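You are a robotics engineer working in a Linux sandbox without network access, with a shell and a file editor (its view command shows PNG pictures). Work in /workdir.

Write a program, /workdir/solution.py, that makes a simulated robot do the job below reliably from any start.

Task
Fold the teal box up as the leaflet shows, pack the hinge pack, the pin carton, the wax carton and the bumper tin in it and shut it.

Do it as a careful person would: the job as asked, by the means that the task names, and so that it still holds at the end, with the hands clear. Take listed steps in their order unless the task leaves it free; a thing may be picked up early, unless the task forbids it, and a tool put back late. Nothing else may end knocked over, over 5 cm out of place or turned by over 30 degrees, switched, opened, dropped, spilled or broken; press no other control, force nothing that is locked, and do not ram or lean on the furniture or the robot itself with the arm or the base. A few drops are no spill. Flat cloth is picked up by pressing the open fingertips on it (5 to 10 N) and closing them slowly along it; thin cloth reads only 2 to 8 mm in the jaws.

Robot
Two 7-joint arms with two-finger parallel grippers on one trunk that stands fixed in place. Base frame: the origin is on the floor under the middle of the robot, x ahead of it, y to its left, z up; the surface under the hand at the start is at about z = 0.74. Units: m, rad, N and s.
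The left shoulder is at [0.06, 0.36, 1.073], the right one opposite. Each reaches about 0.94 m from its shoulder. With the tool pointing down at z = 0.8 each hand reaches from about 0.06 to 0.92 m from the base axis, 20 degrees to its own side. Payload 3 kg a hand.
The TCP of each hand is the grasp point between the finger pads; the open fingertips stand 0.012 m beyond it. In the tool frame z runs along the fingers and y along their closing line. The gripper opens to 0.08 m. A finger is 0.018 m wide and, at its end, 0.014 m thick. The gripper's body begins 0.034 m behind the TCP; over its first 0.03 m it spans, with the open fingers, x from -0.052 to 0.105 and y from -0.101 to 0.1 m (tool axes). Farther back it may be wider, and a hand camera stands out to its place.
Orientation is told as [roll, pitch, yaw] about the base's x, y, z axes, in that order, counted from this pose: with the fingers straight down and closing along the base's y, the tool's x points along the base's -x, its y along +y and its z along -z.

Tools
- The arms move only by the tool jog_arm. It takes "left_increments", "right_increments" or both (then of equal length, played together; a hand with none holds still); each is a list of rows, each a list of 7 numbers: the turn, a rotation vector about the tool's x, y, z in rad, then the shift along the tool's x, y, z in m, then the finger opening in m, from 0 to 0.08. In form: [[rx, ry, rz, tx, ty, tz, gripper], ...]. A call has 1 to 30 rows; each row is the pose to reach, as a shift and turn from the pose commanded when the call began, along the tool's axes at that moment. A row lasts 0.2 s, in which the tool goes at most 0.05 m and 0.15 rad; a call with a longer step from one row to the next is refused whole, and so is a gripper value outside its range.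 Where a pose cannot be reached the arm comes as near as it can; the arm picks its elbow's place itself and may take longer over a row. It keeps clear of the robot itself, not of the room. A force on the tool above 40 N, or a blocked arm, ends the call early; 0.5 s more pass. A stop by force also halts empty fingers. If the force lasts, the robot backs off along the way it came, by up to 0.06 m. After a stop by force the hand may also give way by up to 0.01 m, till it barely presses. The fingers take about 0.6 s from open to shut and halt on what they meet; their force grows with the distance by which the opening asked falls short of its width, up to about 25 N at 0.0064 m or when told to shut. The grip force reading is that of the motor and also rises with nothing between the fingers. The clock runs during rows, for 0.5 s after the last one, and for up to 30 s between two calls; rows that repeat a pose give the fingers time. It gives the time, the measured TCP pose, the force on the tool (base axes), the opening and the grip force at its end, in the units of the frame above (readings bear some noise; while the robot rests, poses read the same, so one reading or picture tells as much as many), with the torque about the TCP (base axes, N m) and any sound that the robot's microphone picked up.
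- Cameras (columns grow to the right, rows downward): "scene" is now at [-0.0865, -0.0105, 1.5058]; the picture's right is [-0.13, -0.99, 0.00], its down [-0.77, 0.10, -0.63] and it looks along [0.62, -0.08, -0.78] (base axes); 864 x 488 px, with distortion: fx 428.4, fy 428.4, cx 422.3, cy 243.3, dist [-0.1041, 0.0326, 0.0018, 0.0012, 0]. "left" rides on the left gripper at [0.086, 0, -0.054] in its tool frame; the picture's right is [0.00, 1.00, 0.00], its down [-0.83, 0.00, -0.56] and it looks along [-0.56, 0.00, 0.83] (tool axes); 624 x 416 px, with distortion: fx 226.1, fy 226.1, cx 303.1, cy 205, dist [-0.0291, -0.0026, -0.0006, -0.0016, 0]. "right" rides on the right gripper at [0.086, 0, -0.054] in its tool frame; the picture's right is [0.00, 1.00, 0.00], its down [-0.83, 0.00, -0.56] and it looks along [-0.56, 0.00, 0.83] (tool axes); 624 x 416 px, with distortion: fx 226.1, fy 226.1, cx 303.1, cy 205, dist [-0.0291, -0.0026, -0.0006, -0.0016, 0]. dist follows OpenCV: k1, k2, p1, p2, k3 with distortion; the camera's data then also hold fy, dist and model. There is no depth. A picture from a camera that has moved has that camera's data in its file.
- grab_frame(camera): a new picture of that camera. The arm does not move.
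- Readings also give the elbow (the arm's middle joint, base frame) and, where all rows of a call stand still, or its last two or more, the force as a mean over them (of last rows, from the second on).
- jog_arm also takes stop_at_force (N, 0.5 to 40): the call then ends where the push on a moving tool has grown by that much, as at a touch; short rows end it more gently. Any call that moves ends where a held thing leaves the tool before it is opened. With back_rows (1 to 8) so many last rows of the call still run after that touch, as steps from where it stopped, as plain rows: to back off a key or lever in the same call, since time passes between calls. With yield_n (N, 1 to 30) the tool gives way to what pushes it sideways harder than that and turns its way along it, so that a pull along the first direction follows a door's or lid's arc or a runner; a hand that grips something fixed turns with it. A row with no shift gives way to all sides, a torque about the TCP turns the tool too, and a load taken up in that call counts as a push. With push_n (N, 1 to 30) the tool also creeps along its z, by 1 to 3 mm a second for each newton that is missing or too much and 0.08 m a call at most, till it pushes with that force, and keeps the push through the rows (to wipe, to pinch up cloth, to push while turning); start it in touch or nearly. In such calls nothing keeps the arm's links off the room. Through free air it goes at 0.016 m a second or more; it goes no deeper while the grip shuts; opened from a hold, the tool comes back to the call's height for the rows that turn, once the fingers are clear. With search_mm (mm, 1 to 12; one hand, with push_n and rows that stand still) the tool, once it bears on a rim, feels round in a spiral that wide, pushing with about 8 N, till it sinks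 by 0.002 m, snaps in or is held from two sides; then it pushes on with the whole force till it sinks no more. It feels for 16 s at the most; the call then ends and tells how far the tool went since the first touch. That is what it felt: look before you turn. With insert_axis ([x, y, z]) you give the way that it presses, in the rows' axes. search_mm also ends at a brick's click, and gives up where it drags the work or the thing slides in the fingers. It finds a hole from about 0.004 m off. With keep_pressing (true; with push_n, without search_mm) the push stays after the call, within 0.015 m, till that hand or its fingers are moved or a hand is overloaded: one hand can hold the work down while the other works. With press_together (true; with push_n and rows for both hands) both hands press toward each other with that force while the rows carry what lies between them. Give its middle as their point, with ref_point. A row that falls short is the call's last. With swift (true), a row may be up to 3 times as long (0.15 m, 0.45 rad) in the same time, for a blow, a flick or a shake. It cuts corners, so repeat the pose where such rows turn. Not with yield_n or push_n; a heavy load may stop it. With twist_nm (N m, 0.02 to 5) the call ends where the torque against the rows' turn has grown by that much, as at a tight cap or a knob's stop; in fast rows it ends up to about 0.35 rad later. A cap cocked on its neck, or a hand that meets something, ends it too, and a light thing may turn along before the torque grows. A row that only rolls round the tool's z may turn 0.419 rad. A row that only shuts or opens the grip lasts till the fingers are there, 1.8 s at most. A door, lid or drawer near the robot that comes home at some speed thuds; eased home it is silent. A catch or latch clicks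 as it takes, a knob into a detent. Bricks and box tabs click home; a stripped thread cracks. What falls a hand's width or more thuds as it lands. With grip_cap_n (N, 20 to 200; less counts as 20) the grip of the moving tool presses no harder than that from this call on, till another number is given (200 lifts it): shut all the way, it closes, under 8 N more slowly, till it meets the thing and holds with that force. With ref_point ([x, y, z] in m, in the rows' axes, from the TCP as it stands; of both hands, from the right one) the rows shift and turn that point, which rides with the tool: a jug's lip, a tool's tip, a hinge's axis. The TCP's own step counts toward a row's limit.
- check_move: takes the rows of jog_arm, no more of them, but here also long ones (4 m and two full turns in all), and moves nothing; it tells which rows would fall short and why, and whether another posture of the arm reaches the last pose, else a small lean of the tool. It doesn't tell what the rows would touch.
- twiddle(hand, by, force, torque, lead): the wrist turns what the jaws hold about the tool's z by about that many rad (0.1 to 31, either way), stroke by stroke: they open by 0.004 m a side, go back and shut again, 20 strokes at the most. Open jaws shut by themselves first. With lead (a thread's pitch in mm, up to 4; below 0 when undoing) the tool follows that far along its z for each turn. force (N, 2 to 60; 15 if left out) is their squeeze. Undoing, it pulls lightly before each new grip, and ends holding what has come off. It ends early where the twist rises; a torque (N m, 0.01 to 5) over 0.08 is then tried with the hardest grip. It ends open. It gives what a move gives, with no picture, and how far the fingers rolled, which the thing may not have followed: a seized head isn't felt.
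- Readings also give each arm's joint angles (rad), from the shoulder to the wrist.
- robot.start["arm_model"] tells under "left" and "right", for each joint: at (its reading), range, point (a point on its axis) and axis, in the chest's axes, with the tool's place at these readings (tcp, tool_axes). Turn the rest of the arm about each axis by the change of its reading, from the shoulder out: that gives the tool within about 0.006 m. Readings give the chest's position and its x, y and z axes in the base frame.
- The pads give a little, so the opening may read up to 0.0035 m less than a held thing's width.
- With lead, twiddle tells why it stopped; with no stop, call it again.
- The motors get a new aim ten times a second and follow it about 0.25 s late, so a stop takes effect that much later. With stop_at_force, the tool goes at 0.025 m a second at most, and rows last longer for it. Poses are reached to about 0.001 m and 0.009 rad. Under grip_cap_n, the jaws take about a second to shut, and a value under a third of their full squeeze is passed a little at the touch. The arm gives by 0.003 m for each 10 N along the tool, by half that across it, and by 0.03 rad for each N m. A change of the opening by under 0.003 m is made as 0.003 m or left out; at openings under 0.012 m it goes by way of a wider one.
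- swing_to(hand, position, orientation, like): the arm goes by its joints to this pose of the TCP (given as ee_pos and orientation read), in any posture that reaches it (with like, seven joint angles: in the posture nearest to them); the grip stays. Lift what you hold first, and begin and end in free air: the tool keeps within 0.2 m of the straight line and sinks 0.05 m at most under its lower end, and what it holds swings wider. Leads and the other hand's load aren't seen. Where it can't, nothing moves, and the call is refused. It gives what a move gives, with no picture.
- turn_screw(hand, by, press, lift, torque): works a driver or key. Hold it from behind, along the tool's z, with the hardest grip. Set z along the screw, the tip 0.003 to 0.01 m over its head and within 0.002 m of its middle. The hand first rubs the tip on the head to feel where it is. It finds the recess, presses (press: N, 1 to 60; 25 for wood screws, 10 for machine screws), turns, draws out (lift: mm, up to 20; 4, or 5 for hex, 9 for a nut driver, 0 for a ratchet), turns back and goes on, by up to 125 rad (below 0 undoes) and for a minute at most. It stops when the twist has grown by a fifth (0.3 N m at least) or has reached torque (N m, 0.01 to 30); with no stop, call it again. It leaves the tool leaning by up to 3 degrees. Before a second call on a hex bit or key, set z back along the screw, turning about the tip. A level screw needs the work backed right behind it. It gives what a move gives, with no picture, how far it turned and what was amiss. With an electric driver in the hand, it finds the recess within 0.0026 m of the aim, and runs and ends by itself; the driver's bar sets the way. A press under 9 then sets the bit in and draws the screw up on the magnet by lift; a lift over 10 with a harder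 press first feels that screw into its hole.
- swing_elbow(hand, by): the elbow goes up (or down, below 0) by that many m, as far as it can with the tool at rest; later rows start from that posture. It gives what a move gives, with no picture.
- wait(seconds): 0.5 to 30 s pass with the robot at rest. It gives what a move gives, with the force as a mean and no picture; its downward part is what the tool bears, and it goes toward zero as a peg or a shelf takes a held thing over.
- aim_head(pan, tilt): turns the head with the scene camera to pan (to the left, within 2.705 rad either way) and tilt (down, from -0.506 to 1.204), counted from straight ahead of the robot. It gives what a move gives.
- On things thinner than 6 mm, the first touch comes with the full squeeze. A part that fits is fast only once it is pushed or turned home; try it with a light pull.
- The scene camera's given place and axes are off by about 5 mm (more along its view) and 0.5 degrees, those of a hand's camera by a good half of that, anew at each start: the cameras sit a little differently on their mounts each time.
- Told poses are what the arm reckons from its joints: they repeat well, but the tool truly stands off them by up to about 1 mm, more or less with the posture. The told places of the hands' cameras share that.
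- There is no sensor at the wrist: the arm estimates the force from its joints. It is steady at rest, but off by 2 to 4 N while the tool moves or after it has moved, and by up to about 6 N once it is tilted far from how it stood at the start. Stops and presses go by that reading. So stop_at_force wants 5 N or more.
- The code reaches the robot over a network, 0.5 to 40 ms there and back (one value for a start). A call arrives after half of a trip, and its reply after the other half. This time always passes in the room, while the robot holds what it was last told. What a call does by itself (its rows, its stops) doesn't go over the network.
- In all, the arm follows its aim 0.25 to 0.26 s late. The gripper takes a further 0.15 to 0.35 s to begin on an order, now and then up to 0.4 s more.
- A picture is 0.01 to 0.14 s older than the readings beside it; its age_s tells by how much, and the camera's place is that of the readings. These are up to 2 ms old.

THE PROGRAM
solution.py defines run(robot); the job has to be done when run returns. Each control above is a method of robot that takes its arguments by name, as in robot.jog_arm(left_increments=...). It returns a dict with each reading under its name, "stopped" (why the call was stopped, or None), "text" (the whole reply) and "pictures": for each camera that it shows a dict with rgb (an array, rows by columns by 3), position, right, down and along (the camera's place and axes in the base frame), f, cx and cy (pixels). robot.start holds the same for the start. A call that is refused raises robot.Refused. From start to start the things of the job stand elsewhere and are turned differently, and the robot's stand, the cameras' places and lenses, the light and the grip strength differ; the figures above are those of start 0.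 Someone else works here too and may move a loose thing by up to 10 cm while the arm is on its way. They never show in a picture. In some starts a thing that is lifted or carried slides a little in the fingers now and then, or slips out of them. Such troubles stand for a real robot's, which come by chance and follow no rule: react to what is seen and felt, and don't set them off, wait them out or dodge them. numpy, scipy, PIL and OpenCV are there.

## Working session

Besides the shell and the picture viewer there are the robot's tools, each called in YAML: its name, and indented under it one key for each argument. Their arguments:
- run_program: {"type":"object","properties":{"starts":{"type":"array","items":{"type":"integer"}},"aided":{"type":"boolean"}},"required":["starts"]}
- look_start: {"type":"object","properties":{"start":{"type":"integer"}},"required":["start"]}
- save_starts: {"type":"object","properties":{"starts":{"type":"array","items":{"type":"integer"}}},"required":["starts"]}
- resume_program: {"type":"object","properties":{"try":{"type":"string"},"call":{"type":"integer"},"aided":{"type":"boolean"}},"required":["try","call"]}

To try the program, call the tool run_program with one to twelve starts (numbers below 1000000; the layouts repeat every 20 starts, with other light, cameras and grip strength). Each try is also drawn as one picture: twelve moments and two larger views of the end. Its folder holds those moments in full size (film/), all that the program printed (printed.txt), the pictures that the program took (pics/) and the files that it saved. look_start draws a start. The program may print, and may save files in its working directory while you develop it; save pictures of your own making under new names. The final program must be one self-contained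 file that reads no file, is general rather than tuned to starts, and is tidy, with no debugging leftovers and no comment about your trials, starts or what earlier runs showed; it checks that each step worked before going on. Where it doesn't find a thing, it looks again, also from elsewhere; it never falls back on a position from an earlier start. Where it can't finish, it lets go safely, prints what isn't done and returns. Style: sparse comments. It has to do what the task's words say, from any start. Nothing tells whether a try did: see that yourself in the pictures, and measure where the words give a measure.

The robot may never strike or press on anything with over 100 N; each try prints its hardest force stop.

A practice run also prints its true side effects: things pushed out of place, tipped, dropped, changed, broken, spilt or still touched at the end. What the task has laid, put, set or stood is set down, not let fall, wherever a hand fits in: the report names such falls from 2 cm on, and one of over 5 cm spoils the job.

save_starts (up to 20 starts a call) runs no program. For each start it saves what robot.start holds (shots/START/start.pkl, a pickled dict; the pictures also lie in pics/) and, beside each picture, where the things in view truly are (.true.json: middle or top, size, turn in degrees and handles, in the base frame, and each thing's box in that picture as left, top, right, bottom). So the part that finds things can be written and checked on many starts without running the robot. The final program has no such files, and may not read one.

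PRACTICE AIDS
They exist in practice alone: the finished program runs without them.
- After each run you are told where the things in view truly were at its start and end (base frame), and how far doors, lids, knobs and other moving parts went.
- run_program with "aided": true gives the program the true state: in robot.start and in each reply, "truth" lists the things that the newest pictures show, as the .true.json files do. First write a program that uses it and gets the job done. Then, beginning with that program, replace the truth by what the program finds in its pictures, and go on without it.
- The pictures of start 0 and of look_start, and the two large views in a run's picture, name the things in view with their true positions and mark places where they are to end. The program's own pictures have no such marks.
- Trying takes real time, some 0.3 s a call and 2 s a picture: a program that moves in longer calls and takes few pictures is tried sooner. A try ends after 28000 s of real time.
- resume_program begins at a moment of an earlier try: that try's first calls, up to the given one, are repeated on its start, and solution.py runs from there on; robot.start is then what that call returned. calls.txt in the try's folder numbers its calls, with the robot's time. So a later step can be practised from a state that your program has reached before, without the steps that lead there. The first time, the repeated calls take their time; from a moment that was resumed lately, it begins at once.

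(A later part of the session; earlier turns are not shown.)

```bash
cd /workdir; sed -n 420,760p dev/p/d_job.py
```

```text
    def press(self, v):
        if 'left' in self.arms.parked:
            self.arms.hover('left', self.at((0, v, 0.2), ACROSS['left'], 0.08), -90)
        self.left(self.at((0, v, 0.08), ACROSS['left'], 0.08), self.at((0, v, 0.012), ACROSS['left']))
        self.left(self.at((0, v, -0.002), ACROSS['left']), step=0.003)

    def crease_side(self, s, top):
        radius = 0.034

        def finger(out, z):
            return self.at((s * (SIDE_U + out + FINGER), 0.03, z), ACROSS['right'], 0)

        def behind(a):
            return finger(radius * cos(a) + HALF * sin(a), HALF + radius * sin(a) - HALF * cos(a))

        out = WALL * cos(self.box.fold['side', s]) + 0.012
        self.right(finger(out, 0.1), finger(out, 0.024))
        self.right(finger(0.005, radius - 0.002), *map(behind, (95, 110, 125)), step=0.015)
        self.right(behind(135), behind(top), step=0.005)
        self.arms.wait(8)
        self.right(*map(behind, (125, 110, 95)), finger(out, radius), finger(out, 0.1), step=0.015)
        self.box.fold['side', s] = 80

    def fold_ear(self, s, e, top, radius, z):
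        start = self.box.fold['ear', s, e]
        yaw = 90 if s * e < 0 or top < 140 else -90

        def pinch(a, height=z, opening=None, out=0.0):
            point = vec(s * (SIDE_U + out - radius * sin(a)), e * (EAR_V + radius * cos(a)), height)
            return self.at(point, rz(yaw + s * e * a), opening)

        out = z * cos(self.box.fold['side', s])
        self.right((None, None, 0.04), self.at((s * 0.05, e * 0.06, 0.1), rz(0 if yaw < 0 else 90)),
                   pinch(start, 0.085, out=out), pinch(start, out=out))
        self.right(pinch(start))
        self.arms.clamp('right', CARD, 0.0017)
        self.right(*map(pinch, np.linspace(start, top, 21)), hold=1)
        self.arms.wait(8)
        rest = 0.77 * top - 20
        self.right(*map(pinch, np.linspace(top, rest, 8)), pinch(rest, opening=0.02), hold=2)
        self.right(pinch(rest, 0.085), self.at((s * 0.05, e * 0.06, 0.1), rz(90)))
        self.box.fold['ear', s, e] = rest - 4

    def fold_ears(self):
        """Crease the sides till they stay nearly upright, then turn the four ears in."""
        loose = both('side', 8) | both('ear', 10, -1) | both('ear', 10, 1)
        if 'right' in self.arms.parked:
            self.overlook(loose)
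        for attempt in range(4):
            sides = [s for s in (-1, 1) if self.box.fold['side', s] < 76]
            front, back = ([s for s in (-1, 1) if self.box.fold['ear', s, e] < least] for e, least in ((-1, 73), (1, 82)))
            if not sides + front + back:
                return
            if attempt == 3:
                raise Retry('the sides or ears spring back too far')
            if sides + front:
                self.press(0.19)
                for s in sides:
                    self.crease_side(s, 143 + 4 * attempt)
                for s in front:
                    self.fold_ear(s, -1, 135 + 4 * attempt, 0.04, 0.024)
                self.withdraw('left', (0, 0, 0.012), (0, 0, 0.08))
            if back:
                self.press(0.318)
                for s in back:
                    self.fold_ear(s, 1, 150 + 3 * attempt, 0.046, 0.032)
                self.withdraw('left', (0, 0, 0.012), (0, 0, 0.08))
            self.arms.park('left')
            self.overlook(loose)

    def roll_front(self):
        """Push the front wall up, roll its strip over the ears and press the tabs into the base."""
        if 'right' in self.arms.parked:
            self.overlook({'front': 20, 'top': 20, 'inner': 20})
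        gap = 0.04

        def under(wall, roll, lean):
            point = vec(GRIP_U, -BASE_V, HALF) + WALL * polar(180 - wall) + 0.036 * polar(180 - wall - roll)
            return self.at(point + HALF * polar(270 - wall - roll), rx(lean), gap, gap / 2 + FINGER)

        def over(v, z, lean):
            return self.at((GRIP_U, v, z), rx(lean), gap, gap / 2)

        position, axes, _ = under(-8, 0, 90)
        away = self.box.axes @ (0, -0.06, 0)
        self.arms.hover('right', (position + away + 0.25 * UP, rx(-45) @ axes, gap), 0)
        self.right((position + away + 0.15 * UP, axes, gap))
        lean = rx(-20) @ ACROSS['left']
        self.arms.hover('left', self.at((0.05, 0.12, 0.2), ACROSS['left'], 0.04), -90)
        self.left(self.at((0.1, 0.07, 0.09), lean), self.at((0.1, 0.05, 0.018), lean), self.at((SIDE_U, 0.05, 0.018), lean))
        self.arms.clamp('left', CARD, 0.0017)
        self.left(self.at((SIDE_U, 0.05, 0.014), lean), step=0.002)

        self.right((position + away, axes, gap), (position, axes, gap))
        self.right(*[under(a, 0, np.interp(a, (20, 90), (90, 45))) for a in np.linspace(0, 90, 13)], step=0.015)
        self.right(*[under(90, b, 45 - b / 4) for b in (25, 45, 60)], step=0.005, hold=1)
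        # Small strokes let the strip slide down the finger instead of sticking to it.
        for v, z in ((-0.06, 0.06), (-0.057, 0.056), (-0.056, 0.052), (-0.056, 0.048), (-0.056, 0.044)):
            self.right(over(v - 0.008, z + 0.003, 30), over(v, z + 0.002, 30),
                       over(v - 0.008, z + 0.001, 30), over(v, z, 30), step=0.004)
        self.right(over(-0.056, 0.042, 30), step=0.004)
        self.left(*fingers(0.04), hold=2)
        self.left(self.at((SIDE_U, 0.07, 0.095), lean), self.at((0.05, 0.3, 0.25), ACROSS['left']))
        self.right(over(-0.054, 0.038, 20), over(-0.052, 0.033, 10), over(-0.051, 0.028, 0), step=0.004, hold=1)
        self.right(*[over(-0.0485, z, 0) for z in (0.022, 0.016, 0.012)], step=0.003, hold=1)
        for opening in (0.032, 0.026, 0.02, 0.014):
            self.right(self.at((GRIP_U, -0.0885 + opening / 2, 0.012), STRAIGHT, opening), step=0.003, hold=2)
        self.right(self.at((GRIP_U, -0.083, 0.012), STRAIGHT, 0), hold=3)
        self.arms.check_grip('right', DOUBLE_WALL, 0.002)
        self.arms.clicks = 0
        for z in (0.002, 0.0, -0.002):
            self.right(*fingers(0.0125), hold=3)
            self.right(self.at((GRIP_U, -0.083, z), STRAIGHT), step=0.002, hold=1)
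            self.arms.clamp('right', DOUBLE_WALL, 0.002)
            if self.arms.clicks >= 2:
                break
        self.right(*fingers(0.0125), hold=3)
        self.right(self.at((GRIP_U, -0.083, 0.008), STRAIGHT, 0.03), hold=2)
        self.right(self.at((GRIP_U, -0.083, 0.1), STRAIGHT))
        self.arms.park('left')
        self.overlook({'front': 10}, [TRAY])
        if self.box.fold['front'] < 84 or self.box.found < 0.5:
            raise Retry('the front wall has not latched')
        self.box = self.box.folded(TRAY)

    def crease_wing(self, s, end):
        """One fingertip pins the lid, the other draws the wing over as the jaws close."""
        def jaws(opening, z=-0.001, lean=None):
            tilt = ry(-s * (lean or np.interp(opening, (0.05, 0.08), (24, 15))))
            point = vec(s * (WING_U - 0.0615), 0.22, z) + tilt @ (s * (FINGER + opening / 2), 0, 0)
            return self.at(point, tilt @ ACROSS['left'], opening)

        self.left(jaws(0.08, 0.09), jaws(0.08, 0.012))
        self.left(jaws(0.08), step=0.003)
        self.left(*map(jaws, np.linspace(0.076, end, 15)), hold=2)
        self.arms.wait(8)
        self.left(*[jaws(opening, lean=24) for opening in np.linspace(end, 0.064, 12)], hold=1)
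        self.left(jaws(0.064, 0.012, 24), jaws(0.064, 0.09, 24))

    def fold_lid(self):
        """Holding the front wall: fold the wings and the flap, then tip the tray to raise the back wall."""
        if 'right' in self.arms.parked:
            self.overlook(both('wing', 20) | LID_PLAY)
        tip = vec(GRIP_U, -0.083, 0.006)
        self.right(self.at(tip + 0.2 * UP, STRAIGHT, 0.03), self.at(tip + 0.06 * UP, STRAIGHT))
        self.right(self.at(tip + 0.01 * UP, STRAIGHT), step=0.015)
        self.right(self.at(tip - 0.002 * UP, STRAIGHT), step=0.003)
        self.arms.clamp('right', DOUBLE_WALL, 0.002)
        self.held = (tip, STRAIGHT)
        self.right(self.hold_at(self.box, 0.03), self.hold_at(self.box, 0.2), step=0.02)
        self.arms.hover('left', STAND_BY, -90)
        for name, v, place, tilts, top, hold in ((('wing', -1), 0.23, Box((0.45, 0.03, 1.07), STRAIGHT), (45, 5), 120, 2),
                                                 (('wing', 1), 0.23, Box((0.48, 0.03, 1.07), rz(40)), (15, 0), 120, 2),
                                                 ('flap', 0, Box((0.5, 0.03, 1.07), STRAIGHT), (40, 0), 96, 0.5)):
            if self.box.fold[name] < 40:
                self.fold_aloft(name, v, place, tilts, top, 0.01, hold)
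        self.check_hold()
        self.set_down()

        end = {-1: 0.02, 1: 0.02}
        for attempt in range(5):
            self.left(self.at((0, 0.24, 0.14), ACROSS['left'], 0.08))
            self.locate(('scene', 'left'), loose=both('wing', 10) | {'flap': 10})
            wide = [s for s in (-1, 1) if self.box.fold['wing', s] < 87]
            if not wide or attempt == 4:
                break
            for s in wide:
                self.crease_wing(s, end[s])
                self.box.fold['wing', s] = 88
                end[s] -= 0.003
        self.arms.park('left')

        def tipped(angle):
            pivot = vec(0, BASE_V, HALF)
            origin = self.box.world(pivot - rx(-angle) @ pivot + min(0.001, angle / 1e4) * UP)
            return self.hold_at(Box(origin, self.box.axes @ rx(-angle)))

        self.right(*map(tipped, np.linspace(0, 93, 20)))
        self.arms.wait(8)
        self.right(*map(tipped, np.linspace(93, 0, 20)))
        self.right(*fingers(0.03), hold=3)
        self.right(self.hold_at(self.box, 0.1))
        self.held = None
        self.overlook(LID_PLAY | both('wing', 3), [{'back': 36, 'lid': 0}])
        if self.box.fold['back'] + self.box.fold['lid'] < 34 or min(self.box.fold['wing', s] for s in (-1, 1)) < 84:
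            raise Retry('the lid or a wing has not stayed up')

    # ---- packing and shutting

    def in_tray(self, thing, place):
        corners = self.box.local(thing.corners(place))
        return abs(corners[:, 0]).max() < 0.09 and -0.075 < corners[:, 1].min() and corners[:, 1].max() < 0.084

    def check_tray(self, view):
        self.packed = set()
        for thing in THINGS:
            place, score = thing.find(view, lambda p: abs(self.box.local(p)[:2]).max() < 0.1, TABLE + CARD)
            if score > 0.5:
                self.places[thing] = place
                if self.in_tray(thing, place):
                    self.packed.add(thing)
            elif thing in self.places and self.in_tray(thing, self.places[thing]):
                del self.places[thing]

    def pack(self):
        for _ in range(10):
            if len(self.packed) == len(THINGS):
                return
            self.search_things()
            self.locate(loose=LID_PLAY)
            todo = [thing for thing in THINGS if thing not in self.packed]
            ways = [(way, thing) for thing in todo for way in
                    self.packing_grasps(thing, self.places[thing], self.box, self.obstacles(self.box, thing))]
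            if not ways:
                self.put_aside(self.easiest(todo), grow(box_heights(self.box) > 0, 15), self.box)
                continue
            way, thing = min(ways, key=lambda pair: pair[0])
            self.take(thing, way)
            slot, across = vec(*thing.slot, 0), 90 if way.hand == 'right' else -90
            height = self.carry(thing, way, self.box.world(slot), self.box.yaw + across)
            views = [self.look('scene'), self.look(way.hand)]
            here = self.arms.pose(way.hand)[0]
            held, score = thing.find(views[1], lambda p: length(p[:2] - here[:2]) < 0.06, TABLE + height - GRIP_Z)
            slid = 0 if score < 0.6 else np.clip((held[:2] - here[:2]) @ self.box.axes[:2, 1], -0.04, 0.04)
            with suppress(Retry):
                self.locate(loose=LID_PLAY, views=views)
            way.yaw = self.box.yaw + across
            self.put(thing, way, self.box.world(slot - (0, slid * (abs(slid) > 0.004), 0)), height, CARD)
            self.check_tray(self.look(way.hand))
        raise Retry('the things are not all in the box')

    def lid_angle(self):
        self.arms.park('left')
        self.overlook({'back': 3, 'lid': 10, 'flap': 6}, [{}, *SWUNG], (0, -0.09, 0.24))
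        return self.box.fold['back'] + self.box.fold['lid']

    def tuck_flap(self, start):
        """The left hand brings the lid over while the right one tucks the flap in behind the front wall."""
        rest, flap = self.box.fold['back'], min(self.box.fold['flap'], 80)

        def on_lid(angle, along):
            back = min(90, rest + 0.87 * (angle - start))
            return vec(0, BASE_V, HALF) + WALL * polar(back) + along * polar(angle)

        def push(angle, gap=0.0):
            marks = (35, 60, 120, 130, 140, 150, 156)
            along = np.interp(angle, marks, (0.15, 0.15, 0.15, 0.135, 0.115, 0.095, 0.078))
            lean = np.interp(angle, marks, (44, 50, 50, 42, 33, 24, 20))
            return self.at(on_lid(angle, along) + (HALF + gap) * polar(angle - 90), rx(-lean), 0.08, -0.04 - FINGER)

        def saddle(angle, lean=None, gap=0.004, lift=0.0):
            # One finger lies on the lid, the other stands behind the back wall.
            lean = lean or 36 - 0.85 * (angle - 156)
            v = BASE_V + HALF + gap - 0.08 * cos(lean)
            z = WALL + HALF + (HALF + (BASE_V - v) * sin(180 - angle)) / cos(180 - angle)
            return self.at((0, v, z + lift), rx(-lean), 0.08, -0.04)

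        def tuck(angle, bend=102, gap=0.0):
            along = np.interp(angle, (156, 160, 164, 167, 170, 172), (0.028, 0.027, 0.024, 0.019, 0.013, 0.011))
            point = on_lid(angle, LID) + along * polar(angle + bend) + (HALF + gap) * polar(angle + bend - 90)
            return self.at(point, rx(35), 0.03, 0.015 + FINGER)

        self.arms.park('right')
        low = max(start, 156)
        if start < 150:
            position, axes, _ = push(start)
            overhang = max(0, 0.013 * cos(start)) + max(0, 0.04 * cos(start + flap))
            behind = position + self.box.axes @ (0, overhang + 0.022, 0.008)
            self.arms.hover('left', (behind + 0.14 * UP, axes, 0.08), 0)
            self.left((behind, axes, None))
            self.left(push(start, 0.008), push(start), step=0.01)
            stages = [start] + [a for a in (65, 95, 120, 140) if a > start + 5]
            for a, b in zip(stages, stages[1:]):
                self.left(*map(push, np.linspace(a, b, 7)), step=0.012)
                back = min(88, rest + 0.87 * (b - start))
                if self.locate(loose={'back': 10, 'lid': 10, 'flap': 10}, folds=[{'back': back, 'lid': b - back}],
                               least=0.25) > 0.02:
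                    raise Retry('the box slides away')
            self.left(push(150), push(156), saddle(low, 28, 0.008), step=0.008)
        else:
            self.arms.hover('left', saddle(low, gap=0.012, lift=0.1), 0)
            self.left(saddle(low, gap=0.012, lift=0.015), step=0.015)
        self.left(saddle(low), step=0.008)

        position, axes, opening = tuck(low, flap, 0.03)
        self.arms.hover('right', (position + self.box.axes @ (0, -0.08, 0.05), axes, opening), 0)
        self.right((position, axes, None), tuck(low, flap), step=0.02)
        self.right(*[tuck(low, bend) for bend in np.linspace(flap, 104, 5)], step=0.004, hold=1)
        angles = [a for a in (160, 164, 167, 170, 173, 176) if a > low]
        self.arms.move({'left': [saddle(a) for a in angles], 'right': [tuck(min(a, 172)) for a in angles]},
                       step=0.002, hold=1)
        self.withdraw('right', (0, -0.01, 0.002), (0, -0.1, 0.06))
        self.withdraw('left', (0, 0.005, 0.012), (0, 0.05, 0.1))

    def withdraw(self, hand, little, far):
        position = self.arms.aim[hand][0]
        self.arms.move({hand: [(position + self.box.axes @ little, None, None)]}, step=0.004)
        self.arms.move({hand: [(position + self.box.axes @ far, None, None)]})

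    def shut(self):
        angle = self.lid_angle()
        if angle < 171:
            self.tuck_flap(angle)
            if self.lid_angle() < 171:
                raise Retry('the flap has not gone in')
        self.right(self.at((0, -0.055, 0.1), ACROSS['right'], 0.06))
        self.right(self.at((0, -0.055, WALL), ACROSS['right']), step=0.004, stop_at_force=14)
        self.arms.wait(5)
        self.withdraw('right', (0, 0, 0.012), (0, -0.03, 0.17))
        angle = self.lid_angle()
        self.arms.park('right')
        if angle < 177:
            raise Retry('the lid has not stayed shut')

    def attempt(self, name, step, attempts):
        for _ in range(attempts):
            try:
                step()
                return True
            except (Retry, GiveUp, self.robot.Refused) as trouble:
                print(f'Trouble in the step "{name}": {trouble}')
                self.let_go()
                if isinstance(trouble, GiveUp):
                    break
        return False

    def perform(self, steps):
        for index, step in enumerate(steps):
            if not self.attempt(*step):
                print('Not done:', '; '.join(name for name, _, _ in steps[index:]))
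                return
        print('The box is folded, packed and shut.')


def run(robot):
    job = Job(robot)
    job.perform(job.steps())
```

```bash
cd /workdir; cat dev/p/b_vis.py
```

```text
# ---------------------------------------------------------------- seeing

class View:
    """A picture with its camera; fix corrects the camera's mount (shift and turn in its own axes)."""

    def __init__(self, camera, picture, fix=np.zeros(6)):
        self.camera, self.picture = camera, picture
        self.rgb = cv2.GaussianBlur(np.asarray(picture['rgb'], np.float32), (0, 0), 0.7)
        r, g, b = np.moveaxis(self.rgb + 4, -1, 0)
        self.green = np.log(g / r)
        self.blue = np.log(b / g)
        self.contrast = g - r
        self.teal = ((self.green > 0.28) & (abs(self.blue + 0.05) < 0.27)).astype(np.float32)
        self.mount(fix)
        a, b = (from_above(self, c)[75:190, 90:230] for c in (self.green, self.blue))
        brown = (abs(a + 0.2) < 0.22) & (abs(b + 0.4) < 0.2)
        wood = (np.median(a[brown]), np.median(b[brown])) if brown.sum() > 300 else (-0.21, -0.36)
        a, b = self.green - wood[0], self.blue - wood[1]
        self.hue, self.chroma = np.arctan2(b, a) / D % 360, np.hypot(a, b)

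    def mount(self, fix):
        told = np.array([self.picture[k] for k in ('right', 'down', 'along')], float).T
        self.eye = np.array(self.picture['position'], float) + told @ fix[:3]
        self.axes = told @ Rot.from_rotvec(fix[3:]).as_matrix()

    def project(self, points):
        c = self.picture
        x, y, z = np.moveaxis((points - self.eye) @ self.axes, -1, 0)
        ahead = z > 0.01
        x, y = x / np.maximum(z, 0.01), y / np.maximum(z, 0.01)
        k1, k2, p1, p2, k3 = c.get('dist', np.zeros(5))
        r2 = x * x + y * y
        k = 1 + r2 * (k1 + r2 * (k2 + r2 * k3))
        col = (x * k + 2 * p1 * x * y + p2 * (r2 + 2 * x * x)) * c['f'] + c['cx']
        row = (y * k + p1 * (r2 + 2 * y * y) + 2 * p2 * x * y) * c.get('fy', c['f']) + c['cy']
        return np.where((ahead & (r2 < 3.5))[..., None], np.stack([col, row], -1), -1e3)

    def on_plane(self, pixel, z):
        c = self.picture
        lens = np.array([[c['f'], 0, c['cx']], [0, c.get('fy', c['f']), c['cy']], [0, 0, 1]])
        x, y = cv2.undistortPoints(vec(*pixel).reshape(1, 1, 2), lens, vec(*c.get('dist', np.zeros(5))))[0, 0]
        ray = self.axes @ (x, y, 1)
        return self.eye + ray * (z - self.eye[2]) / min(ray[2], -1e-3)

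    def shows(self, pixels, margin=3):
        return ((pixels > margin) & (pixels < vec(*self.teal.shape[::-1]) - 1 - margin)).all(-1)

    @staticmethod
    def sample(image, pixels):
        return cv2.remap(image, pixels.astype(np.float32), None, cv2.INTER_LINEAR)


def ray_hits(frames, eye, rays):
    """How far along each ray it first meets the card."""
    nearest = np.full(len(rays), np.inf)
    for name, (R, t) in frames.items():
        start, way = (eye - t) @ R, rays @ R
        k = -start[2] / np.where(abs(way[:, 2]) < 1e-9, 1e-9, way[:, 2])
        inside = PANELS[name].holds(start + k[:, None] * way, 0.0005) & (k > 0)
        nearest[inside] = np.minimum(nearest, k)[inside]
    return nearest


def card_edges(view, frames, reach):
    """Match the card's outline and its brown cut edges with the picture, within reach pixels.

    Gives the matched points, their panels, their misfit in pixels, its gradient in space,
    and how many points should be in view.
    """
    parts = []
    for index, (name, (R, t)) in enumerate(frames.items()):
        panel = PANELS[name]
        face = R[:, 2] * HALF * np.sign((view.eye - t) @ R[:, 2])
        parts.append(np.hstack([panel.points @ R.T + t, panel.outward @ R.T,
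                                np.tile(np.r_[face, index], (len(panel.points), 1)), panel.creased[:, None]]))
    parts = np.vstack(parts)
    parts = parts[view.shows(view.project(parts[:, :3]))]
    mid, outward, face = parts[:, :3], parts[:, 3:6], parts[:, 6:9]
    owner, creased = parts[:, 9].astype(int), parts[:, 10] > 0
    ray = mid - view.eye
    distance = np.linalg.norm(ray, axis=1)
    pixel = (distance / view.picture['f'])[:, None]
    aside = np.cross(np.cross(face, outward), ray)
    aside *= (np.sign((aside * outward).sum(1)) / np.linalg.norm(aside, axis=1).clip(1e-12))[:, None]
    hits = [ray_hits(frames, view.eye, ray + k * aside) for k in (0, 0.003 + 2 * pixel, -0.002 - 2 * pixel)]
    seen = (hits[0] > 1 - 0.005 / distance) & np.isfinite(hits[2])
    rim = seen & np.isinf(hits[1])
    strip = -2 * (face * aside).sum(1) / pixel[:, 0]
    line = seen & ~rim & ~creased & (hits[1] > 1 + 0.012 / distance) & (strip > 1)
    use = rim | line
    if use.sum() < 3:
        return mid[:0], owner[:0], distance[:0], mid[:0], 0
    points = (mid + rim[:, None] * np.where(creased[:, None], HALF * aside, face))[use]
    at = view.project(points)
    slopes = np.stack([view.project(points + e) - at for e in np.eye(3) * 1e-4], -1) / 1e-4
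    along = np.einsum('nij,nj->ni', slopes, np.cross(face, outward)[use])
    normal = along[:, ::-1] * (1, -1) / np.linalg.norm(along, axis=1, keepdims=True).clip(1e-12)
    normal *= np.sign(np.einsum('ni,nij,nj->n', normal, slopes, aside[use]))[:, None]

    pad = 7
    steps = np.arange(-reach - pad, reach + pad + 1)
    path = at[:, None] + steps[:, None] * normal[:, None]
    contrast, teal = view.sample(view.contrast, path), view.sample(view.teal, path)
    level = view.sample(view.rgb[..., 1].copy(), path) + 20
    inside = view.shows(path, 0)
    rows, cols = np.arange(len(at))[:, None], np.arange(pad, len(steps) - pad)
    wide = np.where(line, np.clip(np.round(strip / 2 + 1.5), 2, pad), 3)[use].astype(int)[:, None]
    before, after = cols - wide, cols + wide
    step = (contrast[:, cols - 1] - contrast[:, cols + 1]) / level[rows, before]
    step *= (teal[rows, before] > 0.5) & (teal[rows, after] < 0.5)
    dip = (np.minimum(contrast[rows, before], contrast[rows, after]) - contrast[:, cols]) / level[:, cols]
    dip *= (teal[rows, before] > 0.5) & (teal[rows, after] > 0.5)
    response = np.where(rim[use, None], step, dip) * inside[rows, before] * inside[rows, after]
    inner = response[:, 1:-1]
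    peak = (inner > 0.09) & (inner >= response[:, :-2]) & (inner >= response[:, 2:])
    best = np.argmax(peak * np.minimum(inner, 0.25) / (1 + (steps[cols][1:-1] / reach * 2) ** 2), 1)
    a, b, c = (response[rows[:, 0], best + k] for k in range(3))
    misfit = best + 1 - reach + 0.5 * (a - c) / np.minimum(a - 2 * b + c, -1e-6)
    found = peak.any(1)
    gradient = np.einsum('ni,nij->nj', normal, slopes)
    return points[found], owner[use][found], misfit[found], gradient[found], int(use.sum())


def carried_by():
    names = list(PANELS)
    table = np.zeros((len(names), len(HINGES)))
    for i, name in enumerate(names):
        while name != 'base':
            table[i, HINGES.index(name)] = 1
            name = PANELS[name].parent
    return table


CARRIED_BY = carried_by()
MOUNT_PLAY = {'scene': np.r_[0.005, 0.005, 0.008, [0.5 * D] * 3],
              'left': np.r_[[0.003] * 3, [0.3 * D] * 3], 'right': np.r_[[0.003] * 3, [0.3 * D] * 3]}


def fit_box(views, guess, loose=None, shift=0.01, aloft=False, fixes=None, reaches=(16, 16, 10, 10, 6, 4, 3, 3)):
    """Fit the card to the views. loose gives the play of fold angles; fixes are refined if given.

    The result carries the share of its edges that were found, and the doubt of each angle.
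    """
    cameras = list(fixes or ())
    lift = shift if aloft else 1e-6
    play = np.r_[shift, shift, lift, 5 * lift, 5 * lift, 5 * shift,
                 [(loose or {}).get(name, 1e-3) * D for name in HINGES],
                 [p for c in cameras for p in MOUNT_PLAY[c]]]
    x = np.zeros(len(play))
    first = 6 + len(HINGES)
    for i, c in enumerate(cameras):
        x[first + 6 * i:first + 6 * i + 6] = fixes[c]

    def apply():
        for i, c in enumerate(cameras):
            fixes[c] = x[first + 6 * i:first + 6 * i + 6].copy()
            for view in views:
                if view.camera == c:
                    view.mount(fixes[c])
        return Box(guess.origin + x[:3], Rot.from_rotvec(x[3:6]).as_matrix() @ guess.axes,
                   {name: guess.fold[name] + a / D for name, a in zip(HINGES, x[6:first])})

    for reach in reaches:
        box = apply()
        frames = box.frames()
        axes = np.array([frames[n][0] @ PANELS[n].axis for n in HINGES])
        pivots = np.array([frames[n][0] @ PANELS[n].hinge + frames[n][1] for n in HINGES])
        rows, misfits, expected = [], [], 0
        for view in views:
            points, owner, misfit, g, count = card_edges(view, frames, reach)
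            J = np.zeros((len(points), len(x)))
            J[:, :3], J[:, 3:6] = g, np.cross(points - box.origin, g)
            J[:, 6:first] = (np.cross(points[:, None] - pivots, g[:, None]) * axes).sum(2) * CARRIED_BY[owner]
            if view.camera in cameras:
                k = first + 6 * cameras.index(view.camera)
                J[:, k:k + 6] = -np.hstack([g @ view.axes, np.cross(points - view.eye, g) @ view.axes])
            rows.append(J)
            misfits.append(misfit)
            expected += count
        J, misfit = np.vstack(rows), np.concatenate(misfits)
        step = np.zeros(len(x))
        for scale in np.geomspace(reach / 2, max(0.6, reach / 8), 4):
            weight = 1 / (1 + ((misfit - J @ step) / scale) ** 2) ** 2 / max(1.5, scale) ** 2
            normal = J.T @ (J * weight[:, None]) + np.diag(play ** -2.0)
            step = np.linalg.solve(normal, J.T @ (weight * misfit) - x / play ** 2)
        x += step
    box = apply()
    box.found = float((abs(misfit - J @ step) < 1.3).sum() / max(expected, 30))
    box.doubt = dict(zip(HINGES, np.sqrt(np.diag(np.linalg.inv(normal)))[6:first] / D))
    return box


CELL = 0.004
CORNER = vec(0.1, -0.7)
GRID = np.stack(np.meshgrid(np.arange(230), np.arange(300), indexing='ij'), -1) * CELL + CORNER


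def from_above(view, image, z=TABLE):
    """The picture laid on the table's plane; rows run along x, columns along y."""
    return view.sample(image, view.project(np.dstack([GRID, np.full(GRID.shape[:2], z)])))


def paint(image, points, value):
    cells = (np.asarray(points)[:, :2] - CORNER)[:, ::-1] / CELL
    cv2.fillConvexPoly(image, cv2.convexHull(np.round(cells * 16).astype(np.int32)), value, shift=4)
    return image


def shadow(eye, points):
    return eye + (points - eye) * ((TABLE - eye[2]) / np.minimum(points[:, 2:] - eye[2], -0.01))


def search_box(view, fold):
    """Coarse place of the box on the table, from its silhouette at every yaw."""
    teal = from_above(view, view.teal)
    count, _, stats, middles = cv2.connectedComponentsWithStats((teal > 0.5).astype(np.uint8))
    if count < 2:
        return None
    middle = CORNER + middles[1 + np.argmax(stats[1:, cv2.CC_STAT_AREA]), ::-1] * CELL
    best = (-np.inf, None)
    for yaw in range(-180, 180, 5):
        centre = np.vstack(Box.lying(0, 0, yaw, fold).outlines()).mean(0)[:2]
        box = Box.lying(*(middle - centre), yaw, fold)
        shape = np.zeros(teal.shape, np.float32)
        for outline in box.outlines():
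            paint(shape, shadow(view.eye, outline), 1)
        scores = cv2.matchTemplate(np.pad(teal - 0.4, 20), shape, cv2.TM_CCORR)
        _, score, _, (col, row) = cv2.minMaxLoc(scores)
        if score > best[0]:
            best = (score, Box.lying(*(box.origin[:2] + (vec(row, col) - 20) * CELL), yaw, fold))
    return best[1]


def grow(mask, cells):
    return cv2.distanceTransform((mask == 0).astype(np.uint8), cv2.DIST_L2, 5) <= cells


class Thing:
    """One of the things to pack. Its hue is the direction from the wood's colour in the chroma plane."""

    def __init__(self, name, size, hues, vivid, slot, round_=False):
        self.name, self.size, self.hues, self.vivid, self.slot = name, vec(*size), hues, vivid, slot
        self.round = round_
        if round_:
            ring = [(cos(a), sin(a)) for a in range(0, 360, 15)]
        else:
            ring = [(-1, -1), (1, -1), (1, 1), (-1, 1)]
        self.shape = np.array([(x / 2, y / 2, z) for x, y in ring for z in (0, 1)]) * self.size

    def corners(self, place, floor=TABLE):
        return self.shape @ rz(place[2]).T + (place[0], place[1], floor)

    def colour(self, view):
        return view.chroma * ((view.hue > self.hues[0]) & (view.hue < self.hues[1]))

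    def find(self, view, wanted, floor=TABLE):
        """Best (x, y, yaw) among the places that wanted() accepts, and how well it fits (1 is perfect)."""
        count, _, stats, middles = cv2.connectedComponentsWithStats((self.colour(view) > self.vivid).astype(np.uint8))
        best = (None, 0.0)
        for index in 1 + np.argsort(-stats[1:, cv2.CC_STAT_AREA]):
            seed = view.on_plane(middles[index], floor + self.size[2] / 2)
            tried = best[0] is not None and length(seed[:2] - best[0][:2]) < self.size[0] / 2
            area = stats[index, cv2.CC_STAT_AREA] * (length(seed - view.eye) / view.picture['f']) ** 2
            if stats[index, cv2.CC_STAT_AREA] >= 4 and 2e-5 < area < 0.008 and wanted(seed) and not tried:
                place, score = self.match(view, seed, floor)
                score = (score + 0.5) / 1.5 * min(1, area / 1.5e-4) ** 0.5
                if score > best[1]:
                    best = (place, score)
        return best

    def match(self, view, seed, floor):
        radius = int(1.25 * self.size[0] * view.picture['f'] / ((seed - view.eye) @ view.axes[:, 2])) + 10
        corner = np.round(view.project(seed)).astype(int) - radius
        window = corner + np.stack(np.meshgrid(*[np.arange(2 * radius)] * 2), -1)
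        light, chroma, teal = (view.sample(c, window) for c in (view.rgb[..., 2].copy(), view.chroma, view.teal))
        own = view.sample(self.colour(view), window)
        ground = (light > 0) & ((chroma < 0.15) | (teal > 0.5))
        bright = np.clip((light / np.median(light[ground] if ground.any() else light + 1) - 1.2) / 0.3, 0, 1)
        evidence = np.where(chroma < 0.5, np.maximum(np.clip((chroma - 0.2) / 0.08, -1, 0.3), 2 * bright - 1), -1)
        evidence = np.where(teal > 0.5, -1, evidence)
        evidence = np.maximum(evidence, np.clip((own - self.vivid + 0.25) / 0.1, -1, 1.5)) * (light > 0)
        evidence = cv2.GaussianBlur(evidence.astype(np.float32), (0, 0), 1.0)

        def slide(place):
            outline = view.project(self.corners(place, floor)) - corner
            start = np.floor(outline.min(0)) - 1
            width, height = np.minimum(np.ceil(outline.max(0) - start) + 2, 2 * radius - 3).astype(int)
            fine = np.zeros((4 * height, 4 * width), np.float32)
            cv2.fillConvexPoly(fine, cv2.convexHull(np.round((outline - start) * 64 + 24).astype(np.int32)), 1, shift=4)
            shape = cv2.resize(fine, (width, height), interpolation=cv2.INTER_AREA)
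            scores = cv2.matchTemplate(evidence, shape, cv2.TM_CCORR) / max(shape.sum(), 1)
            rows, cols = np.indices(scores.shape)
            scores[view.sample(shape, radius - np.dstack([cols, rows])) == 0] = -2
            row, col = np.unravel_index(np.argmax(scores), scores.shape)
            top = np.maximum(scores - scores.max() + 0.05, 0) * (np.hypot(rows - row, cols - col) < 4)
            shift = vec((top * cols).sum(), (top * rows).sum()) / top.sum() - start
            middle = vec(*place[:2], seed[2])
            return vec(*view.on_plane(view.project(middle) + shift, middle[2])[:2], place[2]), float(scores.max())

        place = vec(*seed[:2], 0)
        for turns in ([0], [0]) if self.round else (range(0, 180, 15), range(-15, 16, 5), range(-4, 5, 2)):
            place, score = max((slide(place + (0, 0, a)) for a in turns), key=lambda found: found[1])
        return place, score


THINGS = [
    Thing('hinge pack', (0.072, 0.046, 0.021), (33, 70), 0.8, (0.034, 0.036)),
    Thing('bumper tin', (0.044, 0.044, 0.020), (140, 206), 0.5, (-0.034, -0.043), round_=True),
    Thing('pin carton', (0.056, 0.038, 0.020), (251, 300), 0.45, (0.036, -0.037)),
    Thing('wax carton', (0.078, 0.028, 0.018), (210, 249), 0.45, (-0.038, 0.029)),
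]


def bare_wood(view):
    """For each cell of the grid, whether the picture shows wood there."""
    return from_above(view, (cv2.medianBlur(view.chroma, 3) < 0.15).astype(np.float32)) > 0.5


def table_edges(view, box):
    """x of the table's near edge and y of its right edge."""
    shade = np.log(from_above(view, view.rgb.sum(2)) + 10)
    warmth = -from_above(view, view.blue)
    known = from_above(view, 1 - view.teal) > 0.99
    known = cv2.erode(known.astype(np.uint8), np.ones((5, 5))) > 0
    x, y = GRID[:, 0, 0], GRID[0, :, 1]

    def strongest(rise, valid, along, low, high):
        profile = np.array([np.median(r[v]) if v.sum() > 8 else 0 for r, v in zip(rise, valid)])
        profile = profile * ((along > low) & (along < high))
        k = int(np.flatnonzero(profile >= 0.5 * profile.max())[-1])
        k += int(np.argmax(profile[k - 3:k + 1])) - 3
        around = np.maximum(profile[k - 2:k + 3], 0)
        return float(around @ along[k - 2:k + 3] / around.sum()) if profile[k] > 0.03 else None

    rise = np.gradient(0.5 * shade + warmth, axis=1)
    rows = (x > box.origin[0] - 0.05) & (x < box.origin[0] + 0.4)
    right = strongest(rise[rows].T, known[rows].T, y, box.origin[1] - 0.45, box.origin[1])
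    if right is None:
        return None, None
    cols = (y > right + 0.02) & (y < right + 0.55)
    rise = np.gradient(shade, axis=0) * np.roll(~grow(~bare_wood(view), 2), -5, 0)
    near = strongest(rise[:, cols], known[:, cols], x, 0.12, box.origin[0])
    return near, right


def cells(points):
    index = np.round((np.asarray(points)[..., :2] - CORNER) / CELL).astype(int)
    return tuple(np.moveaxis(np.clip(index, 0, np.array(GRID.shape[:2]) - 1), -1, 0))


def blank_map():
    return np.zeros(GRID.shape[:2], np.float32)


def box_heights(box):
    heights = blank_map()
    for name, (R, t) in box.frames().items():
        rim = PANELS[name].points
        inner = rim.mean(0) + np.linspace(0, 1, 24)[:, None, None] * (rim - rim.mean(0))
        points = inner.reshape(-1, 3) @ R.T + t
        np.maximum.at(heights, cells(points), points[:, 2] + HALF - TABLE)
    return cv2.morphologyEx(heights, cv2.MORPH_CLOSE, np.ones((3, 3)))


class Bench:
    """The table's edges and the heights of all that stands on it and is not part of the job."""

    def __init__(self, view, box):
        self.near, self.right = table_edges(view, box)
        if self.near is None:
            raise Retry("the table's edges are not seen")
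        self.eye = view.eye
        self.off = (GRID[..., 0] < self.near) | (GRID[..., 1] < self.right)
        self.other = ~grow(self.off, 3) & ~bare_wood(view)
        self.strike(box.outlines())
        x = max(0.455, self.near + 0.115)
        strip = self.other[abs(GRID[:, 0, 0] - x) < 0.1].mean(0) > 0.3
        self.left = min([*GRID[0, strip & (GRID[0, :, 1] > self.right + 0.4), 1], self.right + 0.65])
        # The blank is folded with its front strip over the table's edge, the tray where both hands reach it.
        self.fold_place = Box.lying(x, self.right + 0.13, 0)
        self.tray_place = Box.lying(x, max(self.right + 0.13, min(-0.21, self.left - 0.43)), 0)

    def strike(self, shapes):
        """Take parts of the job off the map."""
        ours = blank_map()
        for points in shapes:
            paint(ours, shadow(self.eye, points), 1)
        other = cv2.morphologyEx((self.other & ~grow(ours, 4)).astype(np.uint8), cv2.MORPH_OPEN, np.ones((4, 4)))
        depth = cv2.distanceTransform(other, cv2.DIST_L2, 5) * CELL
        self.other = other > 0
        self.heights = other * np.clip(1.5 * (depth - CELL), 0.043, 0.27)
        self.free = ~grow(self.off, 6) & ~grow(other, 3)

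    def holds(self, point, margin=0.0):
        return self.near + margin < point[0] < 1.0 and self.right + margin < point[1] < self.left + 0.08
```

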